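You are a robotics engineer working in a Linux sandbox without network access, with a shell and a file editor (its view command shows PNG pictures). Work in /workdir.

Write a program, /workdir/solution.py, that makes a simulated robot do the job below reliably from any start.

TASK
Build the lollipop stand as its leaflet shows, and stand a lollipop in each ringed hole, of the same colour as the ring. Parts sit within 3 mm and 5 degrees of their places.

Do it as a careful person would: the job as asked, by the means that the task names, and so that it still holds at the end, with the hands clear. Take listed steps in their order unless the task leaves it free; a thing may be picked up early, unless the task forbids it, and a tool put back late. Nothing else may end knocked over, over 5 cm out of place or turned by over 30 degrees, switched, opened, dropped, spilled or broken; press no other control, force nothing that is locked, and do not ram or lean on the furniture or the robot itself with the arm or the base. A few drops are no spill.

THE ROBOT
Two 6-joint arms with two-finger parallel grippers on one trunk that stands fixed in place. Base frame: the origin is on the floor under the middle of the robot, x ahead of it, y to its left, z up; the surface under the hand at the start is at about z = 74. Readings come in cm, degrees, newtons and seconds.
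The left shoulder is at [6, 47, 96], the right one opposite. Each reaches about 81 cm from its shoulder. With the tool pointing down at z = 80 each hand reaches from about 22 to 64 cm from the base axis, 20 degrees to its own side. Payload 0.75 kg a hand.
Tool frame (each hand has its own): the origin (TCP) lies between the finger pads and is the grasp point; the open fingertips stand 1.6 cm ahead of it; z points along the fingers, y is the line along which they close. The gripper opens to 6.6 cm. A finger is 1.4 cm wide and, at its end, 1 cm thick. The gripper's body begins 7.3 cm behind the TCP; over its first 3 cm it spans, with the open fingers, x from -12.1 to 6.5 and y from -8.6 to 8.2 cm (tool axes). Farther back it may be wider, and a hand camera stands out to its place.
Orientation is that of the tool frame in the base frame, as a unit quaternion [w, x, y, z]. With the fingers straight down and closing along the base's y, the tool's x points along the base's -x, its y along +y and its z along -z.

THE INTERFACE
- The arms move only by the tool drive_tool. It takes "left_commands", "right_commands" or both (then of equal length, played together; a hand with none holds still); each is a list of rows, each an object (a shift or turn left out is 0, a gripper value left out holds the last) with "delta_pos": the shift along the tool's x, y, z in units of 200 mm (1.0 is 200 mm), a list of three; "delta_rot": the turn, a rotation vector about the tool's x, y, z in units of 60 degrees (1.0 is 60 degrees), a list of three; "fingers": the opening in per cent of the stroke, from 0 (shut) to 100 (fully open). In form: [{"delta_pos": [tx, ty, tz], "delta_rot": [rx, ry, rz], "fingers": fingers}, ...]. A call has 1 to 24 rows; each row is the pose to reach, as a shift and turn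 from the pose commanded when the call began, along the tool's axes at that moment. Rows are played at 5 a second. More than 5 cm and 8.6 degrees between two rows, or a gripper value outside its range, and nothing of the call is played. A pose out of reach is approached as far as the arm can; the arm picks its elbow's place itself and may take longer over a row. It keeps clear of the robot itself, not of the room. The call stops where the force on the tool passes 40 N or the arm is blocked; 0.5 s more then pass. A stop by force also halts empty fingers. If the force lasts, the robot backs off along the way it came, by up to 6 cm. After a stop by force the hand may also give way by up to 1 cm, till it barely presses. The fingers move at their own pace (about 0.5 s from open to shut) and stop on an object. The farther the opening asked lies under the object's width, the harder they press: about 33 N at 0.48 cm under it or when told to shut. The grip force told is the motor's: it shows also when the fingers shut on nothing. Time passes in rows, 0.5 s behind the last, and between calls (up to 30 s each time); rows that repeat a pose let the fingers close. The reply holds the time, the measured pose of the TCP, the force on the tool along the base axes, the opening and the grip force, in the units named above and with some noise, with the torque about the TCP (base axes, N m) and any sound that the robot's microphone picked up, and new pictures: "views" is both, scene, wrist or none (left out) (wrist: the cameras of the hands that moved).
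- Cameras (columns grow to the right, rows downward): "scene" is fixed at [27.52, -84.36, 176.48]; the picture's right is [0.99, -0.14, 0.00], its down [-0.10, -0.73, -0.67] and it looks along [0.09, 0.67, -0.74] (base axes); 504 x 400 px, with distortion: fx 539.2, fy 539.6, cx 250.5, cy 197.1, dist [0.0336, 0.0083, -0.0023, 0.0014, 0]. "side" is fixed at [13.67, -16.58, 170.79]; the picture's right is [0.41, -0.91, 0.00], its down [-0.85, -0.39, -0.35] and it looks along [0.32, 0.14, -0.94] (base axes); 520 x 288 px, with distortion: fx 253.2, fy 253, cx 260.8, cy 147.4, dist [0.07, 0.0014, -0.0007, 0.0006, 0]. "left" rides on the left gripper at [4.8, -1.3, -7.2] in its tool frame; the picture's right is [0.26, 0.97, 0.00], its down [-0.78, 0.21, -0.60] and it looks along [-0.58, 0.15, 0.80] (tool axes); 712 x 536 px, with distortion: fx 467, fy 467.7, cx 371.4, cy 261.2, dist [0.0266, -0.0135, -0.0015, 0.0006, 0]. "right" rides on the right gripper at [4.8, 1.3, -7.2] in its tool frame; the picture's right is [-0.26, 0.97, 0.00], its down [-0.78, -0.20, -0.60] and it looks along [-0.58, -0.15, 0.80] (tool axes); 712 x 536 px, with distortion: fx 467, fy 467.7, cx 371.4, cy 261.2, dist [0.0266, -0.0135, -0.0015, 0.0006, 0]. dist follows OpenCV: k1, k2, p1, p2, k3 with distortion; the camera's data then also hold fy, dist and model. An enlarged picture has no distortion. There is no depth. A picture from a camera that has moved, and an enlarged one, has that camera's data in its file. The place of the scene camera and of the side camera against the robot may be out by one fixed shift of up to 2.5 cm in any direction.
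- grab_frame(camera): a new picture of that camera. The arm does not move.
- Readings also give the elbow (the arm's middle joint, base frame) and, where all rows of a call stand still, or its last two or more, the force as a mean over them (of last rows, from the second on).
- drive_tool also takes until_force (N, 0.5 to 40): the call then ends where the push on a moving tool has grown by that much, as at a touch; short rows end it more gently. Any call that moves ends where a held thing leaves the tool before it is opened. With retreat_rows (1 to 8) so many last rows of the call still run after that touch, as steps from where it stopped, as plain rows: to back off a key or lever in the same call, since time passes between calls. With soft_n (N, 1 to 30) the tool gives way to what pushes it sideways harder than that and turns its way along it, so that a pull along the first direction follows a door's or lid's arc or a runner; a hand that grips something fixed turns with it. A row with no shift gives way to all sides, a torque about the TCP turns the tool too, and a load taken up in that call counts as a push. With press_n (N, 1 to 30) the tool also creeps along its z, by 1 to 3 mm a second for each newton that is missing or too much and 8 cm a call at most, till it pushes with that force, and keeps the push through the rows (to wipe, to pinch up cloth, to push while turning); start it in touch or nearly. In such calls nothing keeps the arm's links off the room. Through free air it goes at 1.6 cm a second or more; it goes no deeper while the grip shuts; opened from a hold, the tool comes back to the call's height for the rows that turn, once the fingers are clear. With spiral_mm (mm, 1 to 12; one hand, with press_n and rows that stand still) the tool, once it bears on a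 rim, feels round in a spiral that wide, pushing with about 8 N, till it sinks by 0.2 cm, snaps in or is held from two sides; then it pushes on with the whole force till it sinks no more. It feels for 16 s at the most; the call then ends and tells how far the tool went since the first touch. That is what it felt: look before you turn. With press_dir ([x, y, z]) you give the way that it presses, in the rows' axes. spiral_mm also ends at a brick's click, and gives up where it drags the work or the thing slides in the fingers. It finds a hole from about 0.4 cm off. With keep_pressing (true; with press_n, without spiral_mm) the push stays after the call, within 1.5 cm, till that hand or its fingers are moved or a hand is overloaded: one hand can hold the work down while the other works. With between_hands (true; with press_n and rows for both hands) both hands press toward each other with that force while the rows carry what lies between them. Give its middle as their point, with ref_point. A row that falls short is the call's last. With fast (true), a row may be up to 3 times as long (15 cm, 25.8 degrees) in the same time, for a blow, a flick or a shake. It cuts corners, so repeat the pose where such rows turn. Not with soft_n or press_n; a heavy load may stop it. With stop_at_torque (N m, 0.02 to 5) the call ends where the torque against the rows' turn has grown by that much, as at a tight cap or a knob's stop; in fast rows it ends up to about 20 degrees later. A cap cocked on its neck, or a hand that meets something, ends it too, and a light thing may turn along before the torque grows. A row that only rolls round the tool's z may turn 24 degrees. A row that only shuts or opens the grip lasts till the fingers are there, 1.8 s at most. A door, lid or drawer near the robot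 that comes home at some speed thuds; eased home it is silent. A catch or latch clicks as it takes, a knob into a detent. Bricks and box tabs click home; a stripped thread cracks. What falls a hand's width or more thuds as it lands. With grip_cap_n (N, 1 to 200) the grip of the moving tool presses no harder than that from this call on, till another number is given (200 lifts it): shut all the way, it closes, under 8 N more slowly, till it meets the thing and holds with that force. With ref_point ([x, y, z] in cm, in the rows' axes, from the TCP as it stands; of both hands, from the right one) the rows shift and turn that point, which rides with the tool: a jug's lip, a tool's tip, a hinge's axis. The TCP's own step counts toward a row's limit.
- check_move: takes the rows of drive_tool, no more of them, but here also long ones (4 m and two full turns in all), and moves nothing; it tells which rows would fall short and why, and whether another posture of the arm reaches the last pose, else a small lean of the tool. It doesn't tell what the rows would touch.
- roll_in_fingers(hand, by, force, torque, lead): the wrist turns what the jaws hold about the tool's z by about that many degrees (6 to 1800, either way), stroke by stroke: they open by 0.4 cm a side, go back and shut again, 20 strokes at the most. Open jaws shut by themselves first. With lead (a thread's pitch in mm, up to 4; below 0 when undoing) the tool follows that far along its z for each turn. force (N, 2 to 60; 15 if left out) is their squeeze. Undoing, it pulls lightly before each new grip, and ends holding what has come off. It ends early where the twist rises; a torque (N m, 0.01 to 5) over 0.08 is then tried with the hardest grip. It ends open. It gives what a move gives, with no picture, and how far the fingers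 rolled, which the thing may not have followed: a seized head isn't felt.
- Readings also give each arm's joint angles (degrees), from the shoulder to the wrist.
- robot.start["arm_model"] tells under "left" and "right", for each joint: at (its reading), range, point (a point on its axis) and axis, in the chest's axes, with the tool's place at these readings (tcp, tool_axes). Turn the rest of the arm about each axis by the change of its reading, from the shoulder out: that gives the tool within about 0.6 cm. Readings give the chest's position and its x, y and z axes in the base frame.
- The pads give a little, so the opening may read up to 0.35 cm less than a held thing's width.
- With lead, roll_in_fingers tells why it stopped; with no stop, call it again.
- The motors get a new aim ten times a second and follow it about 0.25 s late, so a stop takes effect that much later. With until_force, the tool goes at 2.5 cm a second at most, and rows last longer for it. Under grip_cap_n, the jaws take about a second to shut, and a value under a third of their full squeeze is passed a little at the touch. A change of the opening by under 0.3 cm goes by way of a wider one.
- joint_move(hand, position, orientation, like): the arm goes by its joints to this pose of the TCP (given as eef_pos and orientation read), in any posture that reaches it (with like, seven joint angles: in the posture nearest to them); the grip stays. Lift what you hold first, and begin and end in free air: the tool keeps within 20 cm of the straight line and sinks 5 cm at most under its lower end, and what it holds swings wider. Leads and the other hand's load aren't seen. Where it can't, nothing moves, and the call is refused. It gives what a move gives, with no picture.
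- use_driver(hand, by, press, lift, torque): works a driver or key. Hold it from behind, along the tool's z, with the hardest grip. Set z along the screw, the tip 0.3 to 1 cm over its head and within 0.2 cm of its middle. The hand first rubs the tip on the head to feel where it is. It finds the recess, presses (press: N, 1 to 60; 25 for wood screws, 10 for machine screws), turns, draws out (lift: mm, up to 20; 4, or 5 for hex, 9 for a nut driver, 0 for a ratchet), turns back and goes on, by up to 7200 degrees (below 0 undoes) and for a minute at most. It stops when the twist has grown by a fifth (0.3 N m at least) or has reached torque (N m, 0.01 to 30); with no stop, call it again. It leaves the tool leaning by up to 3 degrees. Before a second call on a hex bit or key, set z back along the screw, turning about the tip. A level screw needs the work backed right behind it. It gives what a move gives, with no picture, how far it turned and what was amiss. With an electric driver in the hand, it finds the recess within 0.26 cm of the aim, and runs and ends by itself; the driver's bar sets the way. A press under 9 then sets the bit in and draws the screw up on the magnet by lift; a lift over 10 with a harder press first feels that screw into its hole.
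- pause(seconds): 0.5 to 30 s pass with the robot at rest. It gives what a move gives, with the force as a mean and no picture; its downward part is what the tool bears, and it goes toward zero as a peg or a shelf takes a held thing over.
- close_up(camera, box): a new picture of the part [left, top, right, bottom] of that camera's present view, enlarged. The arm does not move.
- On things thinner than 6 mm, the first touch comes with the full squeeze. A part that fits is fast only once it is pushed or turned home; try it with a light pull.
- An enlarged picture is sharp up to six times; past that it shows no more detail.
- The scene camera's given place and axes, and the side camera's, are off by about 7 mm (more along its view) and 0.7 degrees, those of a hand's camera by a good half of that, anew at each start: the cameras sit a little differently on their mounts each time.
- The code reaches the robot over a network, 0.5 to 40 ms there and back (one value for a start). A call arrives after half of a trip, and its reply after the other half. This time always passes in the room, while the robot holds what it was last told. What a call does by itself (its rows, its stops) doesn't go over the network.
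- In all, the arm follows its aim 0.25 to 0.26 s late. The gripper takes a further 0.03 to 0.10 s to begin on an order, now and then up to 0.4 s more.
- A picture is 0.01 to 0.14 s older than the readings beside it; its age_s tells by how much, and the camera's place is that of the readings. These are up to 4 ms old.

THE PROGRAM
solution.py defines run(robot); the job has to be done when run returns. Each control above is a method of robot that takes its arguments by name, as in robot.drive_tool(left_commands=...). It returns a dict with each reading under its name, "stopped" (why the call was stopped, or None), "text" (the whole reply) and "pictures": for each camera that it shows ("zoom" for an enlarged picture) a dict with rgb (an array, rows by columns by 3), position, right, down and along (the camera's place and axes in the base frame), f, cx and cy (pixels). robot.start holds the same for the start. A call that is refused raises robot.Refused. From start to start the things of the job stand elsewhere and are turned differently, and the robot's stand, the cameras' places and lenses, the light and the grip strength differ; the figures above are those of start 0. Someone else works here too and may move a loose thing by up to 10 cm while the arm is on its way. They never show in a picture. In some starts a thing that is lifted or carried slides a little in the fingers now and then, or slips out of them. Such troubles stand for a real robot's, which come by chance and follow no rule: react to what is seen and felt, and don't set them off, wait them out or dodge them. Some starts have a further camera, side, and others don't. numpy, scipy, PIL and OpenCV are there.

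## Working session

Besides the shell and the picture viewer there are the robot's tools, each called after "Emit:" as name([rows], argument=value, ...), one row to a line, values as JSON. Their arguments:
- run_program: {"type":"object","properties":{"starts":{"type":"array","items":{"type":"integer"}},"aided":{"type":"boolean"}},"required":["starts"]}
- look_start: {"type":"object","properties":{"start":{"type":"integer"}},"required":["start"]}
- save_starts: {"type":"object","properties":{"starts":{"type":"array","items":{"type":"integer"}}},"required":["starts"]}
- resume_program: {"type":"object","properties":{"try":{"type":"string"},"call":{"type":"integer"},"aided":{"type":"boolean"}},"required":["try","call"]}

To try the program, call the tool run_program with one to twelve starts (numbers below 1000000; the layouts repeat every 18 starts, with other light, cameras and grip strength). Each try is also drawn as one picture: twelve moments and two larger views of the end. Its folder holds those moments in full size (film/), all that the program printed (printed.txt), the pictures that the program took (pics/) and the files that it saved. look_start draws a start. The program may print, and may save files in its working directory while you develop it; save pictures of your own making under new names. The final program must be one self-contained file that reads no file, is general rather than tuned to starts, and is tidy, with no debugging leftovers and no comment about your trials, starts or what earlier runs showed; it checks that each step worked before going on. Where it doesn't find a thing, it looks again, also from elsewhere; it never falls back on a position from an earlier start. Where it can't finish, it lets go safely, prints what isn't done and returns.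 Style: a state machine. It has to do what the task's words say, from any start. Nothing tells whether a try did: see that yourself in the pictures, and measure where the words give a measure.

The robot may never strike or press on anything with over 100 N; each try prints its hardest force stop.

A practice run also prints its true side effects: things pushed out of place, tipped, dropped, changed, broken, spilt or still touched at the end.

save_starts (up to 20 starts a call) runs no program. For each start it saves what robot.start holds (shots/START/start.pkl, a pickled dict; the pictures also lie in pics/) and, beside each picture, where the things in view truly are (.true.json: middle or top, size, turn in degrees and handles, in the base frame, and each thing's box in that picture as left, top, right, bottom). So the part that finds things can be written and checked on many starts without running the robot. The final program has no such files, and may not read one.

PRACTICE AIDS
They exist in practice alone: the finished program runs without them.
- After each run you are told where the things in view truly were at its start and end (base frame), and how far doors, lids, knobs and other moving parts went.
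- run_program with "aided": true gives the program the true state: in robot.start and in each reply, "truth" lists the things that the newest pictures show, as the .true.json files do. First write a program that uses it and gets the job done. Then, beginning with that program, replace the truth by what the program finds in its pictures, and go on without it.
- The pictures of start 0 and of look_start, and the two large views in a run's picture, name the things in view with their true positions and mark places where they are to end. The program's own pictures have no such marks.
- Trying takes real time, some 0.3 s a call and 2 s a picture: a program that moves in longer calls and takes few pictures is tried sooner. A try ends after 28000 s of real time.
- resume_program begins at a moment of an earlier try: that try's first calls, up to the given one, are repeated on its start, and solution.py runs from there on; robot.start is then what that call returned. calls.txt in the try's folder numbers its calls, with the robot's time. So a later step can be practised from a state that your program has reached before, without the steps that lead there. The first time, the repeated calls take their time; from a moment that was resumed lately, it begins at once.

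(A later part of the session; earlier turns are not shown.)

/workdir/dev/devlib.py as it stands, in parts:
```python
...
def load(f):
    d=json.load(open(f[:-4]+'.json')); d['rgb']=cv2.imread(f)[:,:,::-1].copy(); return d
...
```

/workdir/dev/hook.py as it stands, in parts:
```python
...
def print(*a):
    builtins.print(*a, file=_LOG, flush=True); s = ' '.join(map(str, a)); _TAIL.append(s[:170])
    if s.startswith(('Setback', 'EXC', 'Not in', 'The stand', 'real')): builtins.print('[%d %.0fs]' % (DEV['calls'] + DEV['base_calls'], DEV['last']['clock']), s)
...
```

Emit:
run_program(starts=[233,251,269,227,245,229,247,231,236,221], aided=false)

```text
start 233: the program ran to its end; ended at 933 s after 375 calls; force stops 0; side effects: none; picture: runs/066_start233/film.png
truly, at the start (base frame, cm): stand post middle [45.3, -26.0, 79.5], turned -91.0 degrees; stand post middle [45.2, -33.0, 79.5], turned -91.0 degrees; stand shelf middle [32.3, -9.8, 74.9], turned -97.0 degrees; lollipop sign middle [54.5, -29.6, 80.7], turned -91.0 degrees; purple lollipop middle [68.1, 22.9, 74.9], turned 35.0 degrees; blue lollipop middle [43.1, 23.4, 74.9], turned -116.0 degrees; pink lollipop middle [57.0, -7.3, 74.9], turned 158.0 degrees; red lollipop middle [43.4, 24.9, 75.2], turned -160.0 degrees; yellow lollipop middle [34.1, 24.5, 74.9], turned -107.0 degrees; green lollipop middle [57.2, -13.0, 74.9], turned -39.0 degrees; orange lollipop middle [54.3, 8.4, 74.9], turned 165.0 degrees; brown lollipop middle [38.0, 8.8, 78.8], turned -129.0 degrees; lollipop holder middle [41.4, 12.0, 75.0], turned -90.0 degrees; stand base middle [46.8, -8.5, 75.3], turned -90.0 degrees; folded orange t-shirt middle [47.0, 39.5, 77.1], turned -89.0 degrees;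 folded orange t-shirt middle [47.3, 39.9, 75.0], turned -91.0 degrees
truly, at the end (base frame, cm): stand post middle [50.3, -17.1, 80.1], turned 49.0 degrees; stand post middle [50.3, 0.1, 80.1], turned -32.0 degrees; stand shelf middle [50.2, -8.5, 84.5], turned -90.0 degrees; lollipop sign middle [51.9, -8.5, 90.1], turned -90.0 degrees; purple lollipop middle [49.6, -3.9, 88.4], turned 81.0 degrees; blue lollipop middle [49.2, -8.8, 88.4], turned 84.0 degrees; pink lollipop middle [49.5, -13.2, 88.4], turned 95.0 degrees; red lollipop middle [42.9, -1.0, 79.2], turned 121.0 degrees; yellow lollipop middle [43.3, -6.0, 79.2], turned 69.0 degrees; green lollipop middle [42.9, -10.9, 79.2], turned 90.0 degrees; orange lollipop middle [43.3, -15.9, 79.2], turned 51.0 degrees; purple toffee middle [37.0, -53.0, 75.2], turned 172.0 degrees; green toffee middle [38.5, -47.5, 75.2], turned -89.0 degrees; green toffee middle [37.1, -58.1, 75.2], turned 77.0 degrees; green toffee middle [44.5, -53.7, 75.2], turned -96.0 degrees; purple toffee middle [46.4, -49.0, 75.2], turned -11.0 degrees
[375 933s] The stand is built and filled.
filled 11
[375 933s] real 720 s, cpu 64 s

start 251: the program ran to its end; ended at 969 s after 387 calls; force stops 0; side effects: none; picture: runs/066_start251/film.png
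truly, at the start (base frame, cm): stand post middle [45.3, -26.0, 79.5], turned -91.0 degrees; stand post middle [45.2, -33.0, 79.5], turned -91.0 degrees; stand shelf middle [32.3, -9.8, 74.9], turned -97.0 degrees; lollipop sign middle [54.5, -29.6, 80.7], turned -91.0 degrees; purple lollipop middle [68.1, 22.9, 74.9], turned 35.0 degrees; blue lollipop middle [43.1, 23.4, 74.9], turned -116.0 degrees; pink lollipop middle [57.0, -7.3, 74.9], turned 158.0 degrees; red lollipop middle [43.4, 24.9, 75.2], turned -160.0 degrees; yellow lollipop middle [34.1, 24.5, 74.9], turned -107.0 degrees; green lollipop middle [57.2, -13.0, 74.9], turned -39.0 degrees; orange lollipop middle [54.3, 8.4, 74.9], turned 165.0 degrees; brown lollipop middle [38.0, 8.8, 78.8], turned -129.0 degrees; stand base middle [46.8, -8.5, 75.3], turned -90.0 degrees; lollipop holder middle [41.4, 12.0, 75.0], turned -90.0 degrees; parts holder middle [49.8, -29.5, 75.0], turned -91.0 degrees; folded orange t-shirt middle [47.0, 39.5, 77.1], turned -89.0 degrees
truly, at the end (base frame, cm): stand post middle [50.3, -17.1, 80.1], turned 150.0 degrees; stand post middle [50.3, 0.1, 80.1], turned -134.0 degrees; stand shelf middle [50.3, -8.4, 84.5], turned -90.0 degrees; lollipop sign middle [52.0, -8.4, 90.1], turned -90.0 degrees; purple lollipop middle [49.4, -3.1, 88.4], turned 90.0 degrees; blue lollipop middle [49.1, -8.4, 88.4], turned 87.0 degrees; pink lollipop middle [49.3, -13.1, 88.4], turned 80.0 degrees; red lollipop middle [43.0, -1.0, 79.2], turned 160.0 degrees; yellow lollipop middle [43.2, -5.9, 79.2], turned 89.0 degrees; green lollipop middle [43.2, -10.9, 79.2], turned 82.0 degrees; orange lollipop middle [43.2, -15.9, 79.2], turned 47.0 degrees; purple toffee middle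 [37.0, -53.0, 75.2], turned 172.0 degrees; green toffee middle [38.5, -47.5, 75.2], turned -89.0 degrees; green toffee middle [37.1, -58.1, 75.2], turned 77.0 degrees; green toffee middle [44.5, -53.7, 75.2], turned -96.0 degrees; purple toffee middle [46.4, -49.0, 75.2], turned -11.0 degrees
[387 969s] The stand is built and filled.
filled 11
[387 969s] real 806 s, cpu 67 s

start 269: the program ran to its end; ended at 988 s after 407 calls; force stops 0; side effects: none; picture: runs/066_start269/film.png
truly, at the start (base frame, cm): stand post middle [45.3, -26.0, 79.5], turned -91.0 degrees; stand post middle [45.2, -33.0, 79.5], turned -91.0 degrees; stand shelf middle [32.3, -9.8, 74.9], turned -97.0 degrees; lollipop sign middle [54.5, -29.6, 80.7], turned -91.0 degrees; purple lollipop middle [68.1, 22.9, 74.9], turned 35.0 degrees; blue lollipop middle [43.1, 23.4, 74.9], turned -116.0 degrees; pink lollipop middle [57.0, -7.3, 74.9], turned 158.0 degrees; red lollipop middle [43.4, 24.9, 75.2], turned -160.0 degrees; yellow lollipop middle [34.1, 24.5, 74.9], turned -107.0 degrees; green lollipop middle [57.2, -13.0, 74.9], turned -39.0 degrees; orange lollipop middle [54.3, 8.4, 74.9], turned 165.0 degrees; brown lollipop middle [38.0, 8.8, 78.8], turned -129.0 degrees; stand base middle [46.8, -8.5, 75.3], turned -90.0 degrees; lollipop holder middle [41.4, 12.0, 75.0], turned -90.0 degrees; parts holder middle [49.8, -29.5, 75.0], turned -91.0 degrees; folded orange t-shirt middle [47.0, 39.5, 77.1], turned -89.0 degrees
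truly, at the end (base frame, cm): stand post middle [50.3, 0.1, 80.1], turned -138.0 degrees; stand post middle [50.3, -17.1, 80.1], turned -71.0 degrees; stand shelf middle [50.3, -8.5, 84.5], turned -90.0 degrees; lollipop sign middle [51.9, -8.5, 90.1], turned -90.0 degrees; purple lollipop middle [49.2, -3.3, 88.4], turned 84.0 degrees; blue lollipop middle [49.2, -8.7, 88.4], turned 69.0 degrees; pink lollipop middle [49.7, -13.2, 88.4], turned 87.0 degrees; red lollipop middle [42.9, -1.0, 79.2], turned -176.0 degrees; yellow lollipop middle [43.0, -5.9, 79.2], turned 72.0 degrees; green lollipop middle [43.3, -11.0, 79.2], turned 91.0 degrees; orange lollipop middle [43.1, -16.0, 79.2], turned 29.0 degrees; purple toffee middle [37.0, -53.0, 75.2], turned 172.0 degrees; green toffee middle [38.5, -47.5, 75.2], turned -89.0 degrees; green toffee middle [37.1, -58.1, 75.2], turned 77.0 degrees; green toffee middle [44.5, -53.7, 75.2], turned -96.0 degrees; purple toffee middle [46.4, -49.0, 75.2], turned -11.0 degrees
[160 406s] Setback: the right arm stopped (stopped in row 5 (right hand): the held thing left the tool; the commanded pose is now the measured one).
[407 988s] The stand is built and filled.
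filled 11
[407 988s] real 835 s, cpu 77 s

start 227: the program ran to its end; ended at 942 s after 388 calls; force stops 0; side effects: none; picture: runs/066_start227/film.png
truly, at the start (base frame, cm): stand post middle [47.8, -25.3, 79.5], turned -92.0 degrees; stand post middle [47.6, -32.3, 79.5], turned -92.0 degrees; stand shelf middle [35.4, -14.2, 74.9], turned -92.0 degrees; lollipop sign middle [57.0, -29.0, 80.7], turned -92.0 degrees; purple lollipop middle [45.2, 28.1, 74.9], turned -78.0 degrees; blue lollipop middle [68.9, 21.0, 74.9], turned 73.0 degrees; pink lollipop middle [33.2, 9.0, 74.9], turned -178.0 degrees; red lollipop middle [58.2, -12.2, 74.9], turned -47.0 degrees; yellow lollipop middle [36.5, 21.3, 74.9], turned 72.0 degrees; green lollipop middle [31.7, 23.5, 74.9], turned -110.0 degrees; orange lollipop middle [58.0, -5.2, 74.9], turned 103.0 degrees; purple toffee middle [36.5, -67.7, 75.2], turned 168.0 degrees; green toffee middle [37.3, -74.0, 75.2], turned 99.0 degrees; brown lollipop middle [43.4, 9.7, 78.8], turned -129.0 degrees; green toffee middle [38.5, -63.1, 75.2], turned -106.0 degrees; purple toffee middle [45.3, -72.7, 75.2], turned -83.0 degrees
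truly, at the end (base frame, cm): stand post middle [50.3, 0.1, 80.1], turned -32.0 degrees; stand post middle [50.3, -17.1, 80.1], turned -71.0 degrees; stand shelf middle [50.2, -8.5, 84.5], turned -90.0 degrees; lollipop sign middle [51.7, -8.5, 90.1], turned -90.0 degrees; purple lollipop middle [49.7, -3.7, 88.4], turned -21.0 degrees; blue lollipop middle [49.1, -8.5, 88.4], turned 91.0 degrees; pink lollipop middle [49.1, -13.3, 88.4], turned 88.0 degrees; red lollipop middle [43.3, -0.9, 79.2], turned 94.0 degrees; yellow lollipop middle [43.2, -5.9, 79.2], turned 62.0 degrees; green lollipop middle [43.1, -10.8, 79.2], turned 59.0 degrees; orange lollipop middle [43.1, -15.9, 79.2], turned 148.0 degrees; purple toffee middle [37.0, -53.0, 75.2], turned 172.0 degrees; green toffee middle [38.5, -47.5, 75.2], turned -89.0 degrees; green toffee middle [37.1, -58.1, 75.2], turned 77.0 degrees; green toffee middle [44.5, -53.7, 75.2], turned -96.0 degrees; purple toffee middle [46.4, -49.0, 75.2], turned -11.0 degrees
[157 397s] Setback: the shelf is not where it was.
[388 942s] The stand is built and filled.
filled 11
[388 942s] real 735 s, cpu 59 s

start 245: the program ran to its end; ended at 992 s after 386 calls; force stops 0; side effects: none; picture: runs/066_start245/film.png
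truly, at the start (base frame, cm): stand post middle [47.8, -25.3, 79.5], turned -92.0 degrees; stand post middle [47.6, -32.3, 79.5], turned -92.0 degrees; stand shelf middle [35.4, -14.2, 74.9], turned -92.0 degrees; lollipop sign middle [57.0, -29.0, 80.7], turned -92.0 degrees; purple lollipop middle [45.2, 28.1, 74.9], turned -78.0 degrees; blue lollipop middle [68.9, 21.0, 74.9], turned 73.0 degrees; pink lollipop middle [33.2, 9.0, 74.9], turned -178.0 degrees; red lollipop middle [58.2, -12.2, 74.9], turned -47.0 degrees; yellow lollipop middle [36.5, 21.3, 74.9], turned 72.0 degrees; green lollipop middle [31.7, 23.5, 74.9], turned -110.0 degrees; orange lollipop middle [58.0, -5.2, 74.9], turned 103.0 degrees; brown lollipop middle [43.4, 9.7, 78.8], turned -129.0 degrees; lollipop holder middle [46.8, 13.0, 75.0], turned -90.0 degrees; stand base middle [46.8, -8.5, 75.3], turned -90.0 degrees; folded orange t-shirt middle [47.0, 39.5, 77.1], turned -89.0 degrees; folded orange t-shirt middle [47.3, 40.0, 75.0], turned -91.0 degrees
truly, at the end (base frame, cm): stand post middle [50.3, -17.1, 80.1], turned 18.0 degrees; stand post middle [50.3, 0.1, 80.1], turned -133.0 degrees; stand shelf middle [50.3, -8.5, 84.5], turned -90.0 degrees; lollipop sign middle [51.6, -8.4, 90.1], turned -90.0 degrees; purple lollipop middle [49.2, -3.5, 88.4], turned -18.0 degrees; blue lollipop middle [49.2, -8.6, 88.4], turned 88.0 degrees; pink lollipop middle [49.5, -13.8, 88.4], turned 30.0 degrees; red lollipop middle [43.2, -1.0, 79.2], turned 95.0 degrees; yellow lollipop middle [43.3, -5.9, 79.2], turned 63.0 degrees; green lollipop middle [43.2, -10.9, 79.2], turned 92.0 degrees; orange lollipop middle [43.0, -16.0, 79.2], turned 66.0 degrees; purple toffee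 middle [37.0, -53.0, 75.2], turned 172.0 degrees; green toffee middle [38.5, -47.5, 75.2], turned -89.0 degrees; green toffee middle [37.1, -58.1, 75.2], turned 77.0 degrees; green toffee middle [44.5, -53.7, 75.2], turned -96.0 degrees; purple toffee middle [46.4, -49.0, 75.2], turned -11.0 degrees
[386 992s] The stand is built and filled.
filled 11
[386 992s] real 827 s, cpu 80 s

start 229: the program ran to its end; ended at 950 s after 381 calls; force stops 0; side effects: none; picture: runs/066_start229/film.png
truly, at the start (base frame, cm): stand post middle [33.6, -30.5, 79.5], turned -70.0 degrees; stand post middle [36.0, -37.1, 79.5], turned -70.0 degrees; stand shelf middle [35.3, -4.7, 74.9], turned -94.0 degrees; lollipop sign middle [43.5, -30.7, 80.7], turned -70.0 degrees; purple lollipop middle [60.1, 7.2, 75.3], turned -59.0 degrees; blue lollipop middle [36.5, 23.0, 74.9], turned 81.0 degrees; pink lollipop middle [30.9, 13.4, 74.9], turned -12.0 degrees; red lollipop middle [46.6, 24.4, 74.9], turned -19.0 degrees; yellow lollipop middle [64.4, 17.5, 74.9], turned 104.0 degrees; green lollipop middle [63.5, 26.8, 74.9], turned 164.0 degrees; orange lollipop middle [30.6, 24.2, 74.9], turned 40.0 degrees; brown lollipop middle [43.4, 9.7, 78.8], turned -129.0 degrees; stand base middle [46.8, -8.5, 75.3], turned -90.0 degrees; lollipop holder middle [46.8, 13.0, 75.0], turned -90.0 degrees; parts holder middle [39.1, -32.3, 75.0], turned -70.0 degrees; folded orange t-shirt middle [47.0, 39.5, 77.1], turned -89.0 degrees
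truly, at the end (base frame, cm): stand post middle [50.3, -17.1, 80.1], turned 38.0 degrees; stand post middle [50.3, 0.1, 80.1], turned 46.0 degrees; stand shelf middle [50.3, -8.4, 84.5], turned -90.0 degrees; lollipop sign middle [51.6, -8.4, 90.1], turned -90.0 degrees; purple lollipop middle [49.1, -3.4, 88.4], turned 82.0 degrees; blue lollipop middle [49.4, -8.1, 88.4], turned 69.0 degrees; pink lollipop middle [49.8, -13.2, 88.4], turned 93.0 degrees; red lollipop middle [43.3, -0.8, 79.2], turned 72.0 degrees; yellow lollipop middle [43.0, -5.8, 79.2], turned 54.0 degrees; green lollipop middle [43.3, -10.9, 79.2], turned 90.0 degrees; orange lollipop middle [43.3, -16.1, 79.2], turned 53.0 degrees; purple toffee middle [37.0, -53.0, 75.2], turned 172.0 degrees; green toffee middle [38.5, -47.5, 75.2], turned -89.0 degrees; green toffee middle [37.1, -58.1, 75.2], turned 77.0 degrees; folded orange t-shirt middle [47.0, 39.6, 77.1], turned -89.0 degrees; green toffee middle [44.5, -53.7, 75.2], turned -96.0 degrees
[381 950s] The stand is built and filled.
filled 11
[381 950s] real 782 s, cpu 72 s

start 247: the program ran to its end; ended at 903 s after 360 calls; force stops 0; side effects: none; picture: runs/066_start247/film.png
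truly, at the start (base frame, cm): stand post middle [33.6, -30.5, 79.5], turned -70.0 degrees; stand post middle [36.0, -37.1, 79.5], turned -70.0 degrees; stand shelf middle [35.3, -4.7, 74.9], turned -94.0 degrees; lollipop sign middle [43.5, -30.7, 80.7], turned -70.0 degrees; purple lollipop middle [60.1, 7.2, 75.3], turned -59.0 degrees; blue lollipop middle [36.5, 23.0, 74.9], turned 81.0 degrees; pink lollipop middle [30.9, 13.3, 74.9], turned -12.0 degrees; red lollipop middle [46.6, 24.4, 74.9], turned -19.0 degrees; yellow lollipop middle [64.4, 17.5, 74.9], turned 104.0 degrees; green lollipop middle [63.5, 26.7, 74.9], turned 164.0 degrees; orange lollipop middle [30.6, 24.2, 74.9], turned 40.0 degrees; brown lollipop middle [43.4, 9.7, 78.8], turned -129.0 degrees; lollipop holder middle [46.8, 13.0, 75.0], turned -90.0 degrees; stand base middle [46.8, -8.5, 75.3], turned -90.0 degrees; folded orange t-shirt middle [47.0, 39.5, 77.1], turned -89.0 degrees; folded orange t-shirt middle [47.3, 39.9, 75.0], turned -91.0 degrees
truly, at the end (base frame, cm): stand post middle [50.3, 0.1, 80.1], turned -109.0 degrees; stand post middle [50.3, -17.1, 80.1], turned 150.0 degrees; stand shelf middle [50.3, -8.5, 84.5], turned -90.0 degrees; lollipop sign middle [51.8, -8.4, 90.1], turned -90.0 degrees; purple lollipop middle [49.3, -3.2, 88.4], turned 47.0 degrees; blue lollipop middle [49.2, -8.3, 88.4], turned 68.0 degrees; pink lollipop middle [49.9, -13.5, 88.4], turned 91.0 degrees; red lollipop middle [43.4, -1.0, 79.2], turned 76.0 degrees; yellow lollipop middle [42.9, -5.9, 79.2], turned 62.0 degrees; green lollipop middle [43.3, -10.8, 79.2], turned 93.0 degrees; orange lollipop middle [43.2, -16.1, 79.2], turned 48.0 degrees; purple toffee middle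 [37.0, -53.0, 75.2], turned 172.0 degrees; green toffee middle [38.5, -47.5, 75.2], turned -89.0 degrees; green toffee middle [37.1, -58.1, 75.2], turned 77.0 degrees; folded orange t-shirt middle [47.0, 39.5, 77.1], turned -89.0 degrees; green toffee middle [44.5, -53.7, 75.2], turned -96.0 degrees
[360 903s] The stand is built and filled.
filled 11
[360 903s] real 772 s, cpu 70 s

start 231: the program ran to its end; ended at 740 s after 306 calls; force stops 0; side effects: none; picture: runs/066_start231/film.png
truly, at the start (base frame, cm): stand post middle [43.8, -29.1, 79.5], turned -82.0 degrees; stand post middle [44.8, -36.1, 79.5], turned -82.0 degrees; stand shelf middle [34.1, -18.8, 74.9], turned 77.0 degrees; lollipop sign middle [53.5, -31.3, 80.7], turned -82.0 degrees; purple lollipop middle [52.9, 22.9, 74.9], turned 115.0 degrees; blue lollipop middle [33.2, 0.9, 74.9], turned -27.0 degrees; pink lollipop middle [34.8, 22.6, 74.9], turned -105.0 degrees; red lollipop middle [41.3, 23.3, 74.9], turned 76.0 degrees; yellow lollipop middle [58.3, -12.0, 74.9], turned 144.0 degrees; green lollipop middle [65.3, 17.8, 74.9], turned 142.0 degrees; orange lollipop middle [30.7, 20.6, 74.9], turned -93.0 degrees; brown lollipop middle [43.4, 9.7, 78.8], turned -129.0 degrees; lollipop holder middle [46.8, 13.0, 75.0], turned -90.0 degrees; stand base middle [46.8, -8.5, 75.3], turned -90.0 degrees; folded orange t-shirt middle [47.0, 39.5, 77.1], turned -89.0 degrees; folded orange t-shirt middle [47.3, 39.9, 75.0], turned -91.0 degrees
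truly, at the end (base frame, cm): stand post middle [50.3, 0.1, 80.1], turned 14.0 degrees; stand post middle [50.3, -17.1, 80.1], turned -54.0 degrees; stand shelf middle [50.3, -8.5, 84.5], turned -90.0 degrees; lollipop sign middle [51.8, -8.5, 90.1], turned -90.0 degrees; purple lollipop middle [49.3, -3.5, 88.4], turned 79.0 degrees; blue lollipop middle [49.7, -8.3, 88.4], turned 96.0 degrees; pink lollipop middle [49.8, -13.4, 88.4], turned 70.0 degrees; red lollipop middle [43.2, -0.8, 79.2], turned 71.0 degrees; yellow lollipop middle [43.1, -5.9, 79.2], turned 95.0 degrees; green lollipop middle [43.0, -11.1, 79.2], turned 42.0 degrees; orange lollipop middle [43.1, -15.8, 79.2], turned 48.0 degrees; purple toffee middle [37.0, -53.0, 75.2], turned 172.0 degrees; green toffee middle [38.5, -47.5, 75.2], turned -89.0 degrees; green toffee middle [37.1, -58.1, 75.2], turned 77.0 degrees; green toffee middle [44.5, -53.7, 75.2], turned -96.0 degrees; folded orange t-shirt middle [47.0, 39.5, 77.1], turned -89.0 degrees
[306 740s] The stand is built and filled.
filled 11
[306 740s] real 608 s, cpu 43 s

start 236: the program ran to its end; ended at 826 s after 335 calls; force stops 0; side effects: none; picture: runs/066_start236/film.png
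truly, at the start (base frame, cm): stand post middle [48.7, -29.5, 79.5], turned -94.0 degrees; stand post middle [48.1, -36.5, 79.5], turned -94.0 degrees; stand shelf middle [34.3, -15.3, 74.9], turned 89.0 degrees; lollipop sign middle [57.6, -33.7, 80.7], turned -94.0 degrees; purple lollipop middle [28.7, 18.9, 74.7], turned 70.0 degrees; blue lollipop middle [46.6, 23.1, 74.9], turned -115.0 degrees; pink lollipop middle [60.7, 13.5, 74.9], turned 175.0 degrees; red lollipop middle [65.6, 23.6, 74.9], turned 12.0 degrees; yellow lollipop middle [33.5, 24.6, 74.9], turned 87.0 degrees; green lollipop middle [59.5, -2.8, 74.9], turned -148.0 degrees; orange lollipop middle [30.8, 5.9, 74.9], turned 178.0 degrees; brown lollipop middle [43.4, 9.7, 78.8], turned -129.0 degrees; lollipop holder middle [46.8, 13.0, 75.0], turned -90.0 degrees; folded orange t-shirt middle [47.0, 39.5, 77.1], turned -89.0 degrees; folded orange t-shirt middle [47.3, 40.0, 75.0], turned -91.0 degrees; stand base middle [46.8, -8.5, 75.3], turned -90.0 degrees
truly, at the end (base frame, cm): stand post middle [50.3, -17.1, 80.1], turned 106.0 degrees; stand post middle [50.3, 0.1, 80.1], turned -11.0 degrees; stand shelf middle [50.3, -8.5, 84.5], turned -90.0 degrees; lollipop sign middle [51.6, -8.5, 90.1], turned -90.0 degrees; purple lollipop middle [49.3, -3.2, 88.4], turned 81.0 degrees; blue lollipop middle [49.5, -8.8, 88.4], turned 71.0 degrees; pink lollipop middle [49.5, -13.1, 88.4], turned 162.0 degrees; red lollipop middle [43.2, -1.0, 79.2], turned 88.0 degrees; yellow lollipop middle [43.3, -5.8, 79.2], turned 65.0 degrees; green lollipop middle [43.2, -10.8, 79.2], turned 62.0 degrees; orange lollipop middle [43.0, -15.9, 79.2], turned 51.0 degrees; purple toffee middle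 [37.0, -53.0, 75.2], turned 172.0 degrees; green toffee middle [38.5, -47.5, 75.2], turned -89.0 degrees; folded orange t-shirt middle [47.0, 39.5, 77.1], turned -89.0 degrees; green toffee middle [37.1, -58.1, 75.2], turned 77.0 degrees; green toffee middle [44.5, -53.7, 75.2], turned -96.0 degrees
[335 826s] The stand is built and filled.
filled 11
[335 826s] real 705 s, cpu 63 s

start 221: the program ran to its end; ended at 989 s after 393 calls; force stops 0; side effects: none; picture: runs/066_start221/film.png
truly, at the start (base frame, cm): stand post middle [38.3, -19.1, 79.5], turned -95.0 degrees; stand post middle [37.6, -26.1, 79.5], turned -95.0 degrees; stand shelf middle [35.0, 1.1, 74.9], turned -99.0 degrees; lollipop sign middle [47.1, -23.5, 80.7], turned -95.0 degrees; purple lollipop middle [50.8, 16.2, 74.9], turned 81.0 degrees; blue lollipop middle [30.7, 31.0, 74.9], turned -133.0 degrees; pink lollipop middle [53.9, 30.9, 74.9], turned -106.0 degrees; red lollipop middle [63.8, 30.6, 74.9], turned 79.0 degrees; yellow lollipop middle [59.7, 8.2, 74.9], turned -172.0 degrees; green lollipop middle [57.4, -0.8, 74.9], turned -146.0 degrees; orange lollipop middle [42.8, 32.1, 74.9], turned -126.0 degrees; brown lollipop middle [43.4, 19.7, 78.8], turned -129.0 degrees; stand base middle [46.8, 1.5, 75.3], turned -90.0 degrees; lollipop holder middle [46.8, 23.0, 75.0], turned -90.0 degrees; parts holder middle [42.4, -23.1, 75.0], turned -95.0 degrees; folded orange t-shirt middle [47.0, 49.5, 77.1], turned -89.0 degrees
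truly, at the end (base frame, cm): stand post middle [50.3, 10.1, 80.1], turned 18.0 degrees; stand post middle [50.3, -7.1, 80.1], turned -4.0 degrees; stand shelf middle [50.3, 1.5, 84.5], turned -90.0 degrees; lollipop sign middle [51.6, 1.5, 90.1], turned -90.0 degrees; purple lollipop middle [49.4, 6.6, 88.4], turned 166.0 degrees; blue lollipop middle [49.2, 1.8, 88.4], turned 86.0 degrees; pink lollipop middle [49.6, -3.8, 88.4], turned 84.0 degrees; red lollipop middle [43.2, 9.0, 79.2], turned 77.0 degrees; yellow lollipop middle [43.3, 4.0, 79.2], turned 77.0 degrees; green lollipop middle [43.2, -0.9, 79.2], turned 84.0 degrees; orange lollipop middle [43.0, -5.9, 79.2], turned 67.0 degrees; green toffee middle [38.5, -53.1, 75.2], turned -106.0 degrees; folded orange t-shirt middle [47.0, 49.5, 77.1], turned -89.0 degrees; green toffee middle [37.1, -48.1, 75.2], turned 77.0 degrees; purple toffee middle [36.5, -57.7, 75.2], turned 168.0 degrees; purple toffee middle [44.9, -48.9, 75.2], turned 134.0 degrees
[85 234s] Setback: the purple lollipop is not where it was.
[393 988s] The stand is built and filled.
filled 11
[393 988s] real 840 s, cpu 91 s
```

```bash
cd /workdir; grep -l "def set_upright" runs/*/solution.py | tr '\n' ' '; ls dev | tr '\n' ' '; ls *.md dev/*.md dev/*.txt 2>/dev/null; f=$(grep -l "def set_upright" runs/*/solution.py | tail -1); [ -n "$f" ] && awk '/def set_upright/,/def grasp/' $f | head -60
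```

```text
runs/040_start145/solution.py runs/041_start145/solution.py _fresh.py _resume.py after.sh bench0.pkl bench1.pkl bench10.pkl bench11.pkl bench12.pkl bench13.pkl bench16.pkl bench17.pkl bench2.pkl bench3.pkl bench4.pkl bench5.pkl bench6.pkl bench7.pkl bench8.pkl bench9.pkl brief.sh build.sh cal.pkl cam.py common.py devlib.py drop.py drop2.py drop3.py e1.pkl e1.py e10.py e11.py e2.pkl e2.py e3.py e4.py e5.py e6.py e7.py e8.py e9.py final_059.py fix1.py fix2.py fix3.py fix4.py fix5.py fix6.py fresh.py fv.py hook.py kin.py kinds.py last.py map_010_start0.pkl map_010_start10.pkl map_011_start1.pkl map_011_start13.pkl map_011_start17.pkl map_011_start2.pkl map_011_start3.pkl map_011_start4.pkl map_011_start6.pkl map_011_start7.pkl mont.py near.py prop.py prop1.py rawnear.py resume.py src_022 src_031 src_039 src_041_upright src_047 src_051 src_054 src_059 src_old1 stop1.py stop2.py stop3.py stop4.py stop_survey.py sub.py t1.py t10.py t11.py t12.py t13.py t14.py t15.py t16.py t17.py t18.py t19.py t2.py t20.py t21.py t22.py t23.py t24.py t25.py t26.py t27.py t28.py t29.py t3.py t30.py t31.py t32.py t33.py t34.py t35.py t36.py t37.py t38.py t39.py t4.py t40.py t41.py t42.py t43.py t44.py t45.py t46.py t47.py t48.py t49.py t5.py t50.py t51.py t52.py t53.py t54.py t55.py t56.py t57.py t58.py t59.py t6.py t60.py t61.py t62.py t63.py t64.py t65.py t66.py t67.py t7.py t70.py t71.py t72.py t73.py t74.py t75.py t76.py t77.py t78.py t79.py t8.py t80.py t81.py t82.py t83.py t9.py world.py     def set_upright(self):
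        """Takes a leaning lollipop by its head and turns it upright where it stands."""
        self.grip()
        self.aim = self.move.held
        self.move.arm.glide(self.move.goal @ inv(self.aim))
        dev_note(self, 'upright')
        return self.release

    def grasp(self):
```

```bash
cd /workdir && python3 - <<'E'
import json
d=json.load(open('shots/209/pics/000_scene.true.json'))
print({k:v for k,v in d.items() if k!='things'})
for t in d['things'][:16]: print(t)
E
```

```text
{'time_s': 0.0}
{'name': 'stand post', 'centre': [47.8, -25.3, 79.5], 'size': [2.0, 2.0, 10.0], 'yaw': -92.0, 'tilt': 0, 'foot_top_z': [74.5, 84.5], 'box': [331, 254, 351, 299]}
{'name': 'stand post', 'centre': [47.6, -32.3, 79.5], 'size': [2.0, 2.0, 10.0], 'yaw': -92.0, 'tilt': 0, 'foot_top_z': [74.5, 84.5], 'box': [354, 291, 377, 337]}
{'name': 'stand shelf', 'centre': [35.4, -14.2, 74.9], 'size': [20.4, 4.8, 1.8], 'yaw': -92.0, 'tilt': 0, 'foot_top_z': [74.0, 75.8], 'box': [201, 220, 273, 329]}
{'name': 'lollipop sign', 'centre': [57.0, -29.0, 80.7], 'size': [14.0, 0.3, 12.3], 'yaw': -92.0, 'tilt': 2, 'foot_top_z': [74.6, 86.9], 'box': [378, 210, 455, 330]}
{'name': 'purple lollipop', 'centre': [45.2, 28.1, 74.9], 'size': [2.7, 2.6, 8.8], 'yaw': -78.0, 'tilt': 81, 'foot_top_z': [72.5, 77.2], 'box': [185, 118, 224, 124]}
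{'name': 'blue lollipop', 'centre': [68.9, 21.0, 74.9], 'size': [2.7, 2.6, 8.8], 'yaw': 73.0, 'tilt': 81, 'foot_top_z': [72.9, 76.8], 'box': [297, 103, 334, 116]}
{'name': 'pink lollipop', 'centre': [33.2, 9.0, 74.9], 'size': [2.7, 2.6, 8.8], 'yaw': -178.0, 'tilt': 81, 'foot_top_z': [72.9, 76.8], 'box': [166, 167, 187, 203]}
{'name': 'red lollipop', 'centre': [58.2, -12.2, 74.9], 'size': [2.7, 2.6, 8.8], 'yaw': -47.0, 'tilt': 81, 'foot_top_z': [72.9, 76.8], 'box': [339, 209, 359, 241]}
{'name': 'yellow lollipop', 'centre': [36.5, 21.3, 74.9], 'size': [2.7, 2.6, 8.8], 'yaw': 72.0, 'tilt': 81, 'foot_top_z': [72.9, 76.8], 'box': [155, 136, 197, 150]}
{'name': 'green lollipop', 'centre': [31.7, 23.5, 74.9], 'size': [2.7, 2.6, 8.8], 'yaw': -110.0, 'tilt': 81, 'foot_top_z': [72.9, 76.8], 'box': [128, 137, 166, 150]}
{'name': 'orange lollipop', 'centre': [58.0, -5.2, 74.9], 'size': [2.7, 2.6, 8.8], 'yaw': 103.0, 'tilt': 81, 'foot_top_z': [72.9, 76.8], 'box': [314, 182, 351, 210]}
{'name': 'brown lollipop', 'centre': [43.4, 9.7, 78.8], 'size': [2.7, 2.6, 8.8], 'yaw': -129.0, 'tilt': 2, 'foot_top_z': [74.3, 83.3], 'box': [218, 134, 233, 167]}
{'name': 'lollipop holder', 'centre': [46.8, 13.0, 75.0], 'size': [11.2, 24.0, 2.0], 'yaw': -90.0, 'tilt': 0, 'foot_top_z': [74.0, 76.0], 'box': [171, 124, 303, 192]}
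{'name': 'stand base', 'centre': [46.8, -8.5, 75.3], 'size': [22.0, 12.0, 2.6], 'yaw': -90.0, 'tilt': 0, 'foot_top_z': [74.0, 76.6], 'box': [228, 173, 347, 285]}
{'name': 'parts holder', 'centre': [52.2, -28.9, 75.0], 'size': [15.0, 14.0, 2.0], 'yaw': -92.0, 'tilt': 0, 'foot_top_z': [74.0, 76.0], 'box': [311, 257, 448, 368]}
{'name': 'folded orange t-shirt', 'centre': [47.0, 39.5, 77.1], 'size': [18.9, 22.9, 2.1], 'yaw': -89.0, 'tilt': 0, 'foot_top_z': [75.8, 78.3], 'box': [138, 63, 227, 114]}
```

```bash
cd /workdir && for r in 040_start145 041_start145; do echo == $r; grep -v "fit[0-9]" runs/$r/log.txt | cut -c1-200 | head -70; done; diff dev/src_041_upright/k_job.py dev/src_039/k_job.py | head -120
```

```text
== 040_start145
[283 651s] inspect 
     home? sign [-0.13 -0.06  0.05 -0.09 -0.06  0.02] 4.294207881509076
     home? pink lollipop [-0.12  0.13  0.08] 4.956818297067696
     home? blue lollipop [-0.09 -0.01  0.12] 5.424629199475836
     home? purple lollipop [-0.06 -0.    0.08] 3.7152258817445265
     home? orange lollipop [-0.09  0.1  -0.37] 1.7719384670410907
     home? green lollipop [-0.06  0.03 -0.36] 3.3135612439193656
     home? yellow lollipop [-0.02  0.01 -0.37] 2.083893500741967
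     home? red lollipop [-0.03  0.06 -0.33] 3.955727280849437
>>   lean 4.3 (-0.08 0.65|5.0) (0.27 -0.46|5.4) (0.33 0.02|3.7) (-0.11 0.29|1.8) (0.29 0.10|3.3) (0.20 -0.01|2.1) (0.24 0.37|4.0)
[290 671s] approach ('sign', 'left', 0.3, array([51.51,  1.19]), 'straighten2.0')
[292 682s] straighten 
     miss [-0.16 -0.16  0.16] 1.9999999999999996
     miss [-0.   -0.03  0.05] 1.9999999999999996
[297 691s] choose 
[297 691s] inspect 
     home? sign [-0.21 -0.06  0.01 -0.21 -0.07  0.01] 1.3867747043007157
     home? pink lollipop [-0.13  0.12  0.06] 4.935658685689195
     home? blue lollipop [-0.1   0.01  0.09] 5.328880976892642
     home? purple lollipop [-0.05 -0.03  0.04] 3.74079703862481
     home? orange lollipop [-0.09  0.1  -0.4 ] 1.4789362877396934
     home? green lollipop [-0.04  0.06 -0.41] 3.071726433675467
     home? yellow lollipop [ 0.02 -0.01 -0.42] 1.7501249403716872
     home? red lollipop [-0.04  0.07 -0.37] 3.851491720838882
>>   lean -1.4 (-0.15 0.63|4.9) (0.21 -0.46|5.3) (0.34 0.04|3.7) (-0.13 0.26|1.5) (0.29 0.08|3.1) (0.20 -0.03|1.8) (0.24 0.36|3.9)
[303 710s] finish 
The stand is built and filled.
The pink lollipop still leans.
The blue lollipop still leans.
real 164 s, cpu 11 s
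== 041_start145
[283 651s] inspect 
     home? sign [-0.06 -0.11  0.01 -0.05 -0.11  0.02] 4.460820267715824
     home? pink lollipop [-0.05  0.07  0.04] 4.957984083091266
     home? blue lollipop [-0.05 -0.07  0.07] 5.872919274746636
     home? purple lollipop [-0.02 -0.04  0.04] 4.243902025526331
     home? orange lollipop [-0.02  0.04 -0.44] 1.7335991369305168
     home? green lollipop [ 0.    0.01 -0.43] 3.5166220578563374
     home? yellow lollipop [-0.05  0.03 -0.43] 3.172342223103527
     home? red lollipop [ 0.04  0.01 -0.42] 4.104408115861907
>>   lean 4.5 (0.00 0.59|5.0) (0.38 -0.51|5.9) (0.42 -0.03|4.2) (-0.03 0.22|1.7) (0.37 0.04|3.5) (0.28 -0.06|3.2) (0.34 0.33|4.1)
[290 671s] approach ('sign', 'left', 0.3, array([51.5 ,  1.23]), 'straighten2.0')
[292 684s] straighten 
     miss [-0.22 -0.21  0.19] 1.9999999999999991
     miss [-0.    0.02 -0.  ] 1.9999999999999991
[297 693s] choose 
[297 693s] inspect 
     home? sign [-0.22 -0.05  0.06 -0.21 -0.05  0.07] 1.6544933117719878
     home? pink lollipop [-0.13  0.1   0.09] 5.311879964390835
     home? blue lollipop [-0.1  -0.    0.12] 5.249951636902698
     home? purple lollipop [-0.06 -0.    0.09] 3.831724044017589
     home? orange lollipop [-0.09  0.1  -0.35] 1.856431824449453
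     home? green lollipop [-0.05  0.09 -0.36] 3.116704415245625
     home? yellow lollipop [ 0.01  0.04 -0.36] 1.799839057588341
     home? red lollipop [-0.01  0.06 -0.3 ] 3.767041795822961
>>   lean -1.7 (-0.13 0.66|5.3) (0.22 -0.46|5.2) (0.35 0.04|3.8) (-0.14 0.29|1.9) (0.28 0.10|3.1) (0.19 -0.01|1.8) (0.23 0.38|3.8)
[303 712s] approach ('pink lollipop', 'right', 3.2, 'seat', 'set_upright0.0')
[306 725s] set_upright 
     miss [-0.06 -0.03 -0.07] F [-3.1, -4.8, -1.1]
     gap 2.64
     upright off [0.1  0.14 0.18] turn [ 0.4 -0.1 -0.1] F [2.8, 3.6, 2.3] dq [-0.33 -0.47  0.46  0.2  -0.17  0.17] gap 2.64
[310 733s] release 
     rocked [-0.01 -1.  ] -0.6 [ 0.    0.46 -0.1 ]
     rocked [-0.01 -1.  ] 0.42 [ 0.1  -0.29 -0.23]
[316 745s] check 
     home? pink lollipop [0.01 0.01 0.2 ] 2.560605950523781
[316 745s] choose 
[316 745s] inspect 
     home? sign [-0.12 -0.04  0.01 -0.1  -0.04 -0.02] 2.990781263306121
     home? pink lollipop [-0.07  0.02  0.04] 4.810060669412689
     home? blue lollipop [-0.13  0.08  0.06] 0.0985567057778429
     home? purple lollipop [-0.02  0.08  0.06] 5.128494198535481
     home? orange lollipop [-0.07  0.1  -0.4 ] 1.6901541171596466
     home? green lollipop [-0.04  0.08 -0.39] 3.474535754000184
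     home? yellow lollipop [-0.    0.01 -0.41] 2.2448950407263455
     home? red lollipop [-0.02  0.07 -0.35] 3.7911893011655438
>>   lean -3.0 (0.33 -0.29|4.8) (-0.14 0.08|0.1) (0.29 0.52|5.1) (-0.08 0.28|1.7) (0.33 0.10|3.5) (0.23 -0.02|2.2) (0.23 0.38|3.8)
[321 758s] approach ('sign', 'left', 0.4, array([51.42,  1.2 ]), 'straighten-2.0')
[323 770s] straighten 
     miss [-0.36  0.05  0.04] -1.999999999999999
     miss [-0.    0.08  0.06] -1.999999999999999
[328 779s] choose 
[328 779s] inspect 
     home? sign [-0.09 -0.04  0.04 -0.08 -0.04  0.03] 1.3322198941684802
     home? pink lollipop [-0.04  0.02  0.11] 4.599385368515877
     home? blue lollipop [-0.15  0.09  0.1 ] 0.26909410312046467
     home? purple lollipop [-0.02  0.07  0.07] 5.323704647335205
     home? orange lollipop [-0.1   0.11 -0.38] 1.8718304573282636
     home? green lollipop [-0.02  0.07 -0.36] 3.2311102382850727
     home? yellow lollipop [ 0.03  0.02 -0.39] 1.7120445590261124
     home? red lollipop [-0.04  0.07 -0.32] 3.8736524905283116
>>   lean 1.3 (0.34 -0.28|4.6) (-0.16 0.11|0.3) (0.30 0.52|5.3) (-0.10 0.31|1.9) (0.32 0.11|3.2) (0.20 -0.01|1.7) (0.21 0.39|3.9)
[334 798s] approach ('pink lollipop', 'right', 0.9, 'seat', 'set_upright0.0')
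[337 812s] set_upright 
     miss [-0.05  0.07 -0.07] F [-4.1, -4.2, 0.0]
     gap 2.52
     upright off [-0.19  0.12  0.16] turn [0.1 0.1 0.3] F [-1.1, -0.3, 2.8] dq [ 0.17  1.15  0.19 -0.46  0.2   0.49] gap 2.52
[340 817s] release 
     rocked [ 0.16 -0.99] -0.6 [-0.06  0.47 -0.01]
     rocked [ 0.16 -0.99] 0.42 [ 0.14 -0.48 -0.31]
[346 829s] check 
5c5
< MOST_EFFORT, MOST_LOOKS, MOST_TRIES, MOST_INSPECTIONS = 60, 3, 4, 14
---
> MOST_EFFORT, MOST_LOOKS, MOST_TRIES, MOST_LEAN = 60, 3, 4, 2.6
33,34c33
<         self.views, self.looks = [], 0
<         self.inspections, self.leaning, self.pushes = 0, [], 0
---
>         self.views, self.looks, self.leans = [], 0, []
261,276d259
<     def grip(self):
<         move = self.move
<         self.close_in()
<         move.arm.set_gap(0)
<         dev_print('     gap', move.arm.gap)
<         if not move.hold.is_filled(move.arm.gap):
<             raise Setback(f'the fingers missed the {move.part.name}')
< 
<     def set_upright(self):
<         """Takes a leaning lollipop by its head and turns it upright where it stands."""
<         self.grip()
<         self.aim = self.move.held
<         self.move.arm.glide(self.move.goal @ inv(self.aim))
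<         dev_note(self, 'upright')
<         return self.release
< 
280c263,267
<         self.grip()
---
>         self.close_in()
>         arm.set_gap(0)
>         dev_print('     gap', arm.gap)
>         if not move.hold.is_filled(arm.gap):
>             raise Setback(f'the fingers missed the {part.name}')
456,457d442
<         if move.seat in self.bench.shallow_seats:
<             self.rock()
459,461c444
<         tool = arm.tool
<         arm.glide(tool @ shift(z=-2))
<         arm.slide(tool @ shift(z=-APPROACH), look=bool(move.seat))
---
>         arm.slide(arm.tool @ shift(z=-APPROACH), look=bool(move.seat))
464,475d446
<     def rock(self):
<         """Tips a lollipop to and fro between the loose fingers, which leaves it nearly upright against the rim."""
<         move = self.move
<         arm, tool = move.arm, move.goal @ inv(self.aim)
<         outward = move.seat.board.pose[:3, 1] * (1 if move.seat.place[1, 3] > 0 else -1)
<         way = unit(tool[:3, 1] * [1, 1, 0]) * np.sign(tool[:3, 1] @ outward)
<         tool[2, 3] = arm.tool[2, 3]
<         arm.set_gap(move.hold.width + 0.3)
<         for distance in (-0.6, 0.42):
<             arm.glide(pose(p=distance * way) @ tool)
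<             dev_print('     rocked', way[:2], distance, (arm.tool - tool)[:3, 3])
< 
532,533c503
<         """Looks the finished stand over from both sides, and sees to what leans too far."""
<         bench, self.views = self.bench, []
---
>         self.views = []
537,538c507,508
<         seen = {part: part.pose for part in bench.parts} | bench.check_seats(self.views)
<         if bench.filled() < len(bench.seats):
---
>         self.bench.check_seats(self.views)
>         if self.bench.filled() < len(self.bench.seats):
540,550c510,515
<         self.inspections += 1
<         seats = [seat for seat in bench.shallow_seats if angle_between(seen[seat.part][:3, 2], UP) > Lollipop.most_lean]
<         self.leaning, moves = [seat.part for seat in seats], (bench.righting(seat, seen[seat.part]) for seat in seats)
<         lean = 90 - angle_between(seen[bench.sign][:3, 2], bench.shelf.pose[:3, 0])
<         dev_print('>>   lean %.1f' % lean, *('(%.2f %.2f|%.1f)' % (*(inv(bench.home(s)) @ seen[s.part])[:2, 3], angle_between(seen[s.part][:3, 2], UP)) for s in bench.seats[4:]))
<         if abs(lean) > min(Sign.most_lean, 1.9 + 0.15 * self.inspections):
<             self.pushes += np.sign(lean)
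<             self.leaning.append(bench.sign)
<             moves = itertools.chain([bench.straightening(lean + 0.3 * self.pushes)], moves)
<         if self.inspections < MOST_INSPECTIONS:
<             self.move = next((move for move in moves if move < NO_MOVE), None)
---
>         self.leans.append(self.bench.lean(self.views))
>         dev_print('     lean', self.leans)
>         if abs(self.leans[-1]) < min(MOST_LEAN, 1.9 + 0.15 * len(self.leans)) or len(self.leans) > 2 * MOST_TRIES:
>             return None
>         move = self.bench.straightening(self.leans[-1] + 0.3 * np.sum(np.sign(self.leans)))
>         self.move = move if move < NO_MOVE else None
568,569c533,534
<         for part in self.leaning:
<             print(f'The {part.name} still leans.')
---
>         if self.leans and abs(self.leans[-1]) >= MOST_LEAN:
>             print(f'The sign still leans by {abs(self.leans[-1]):.0f} degrees.')
```

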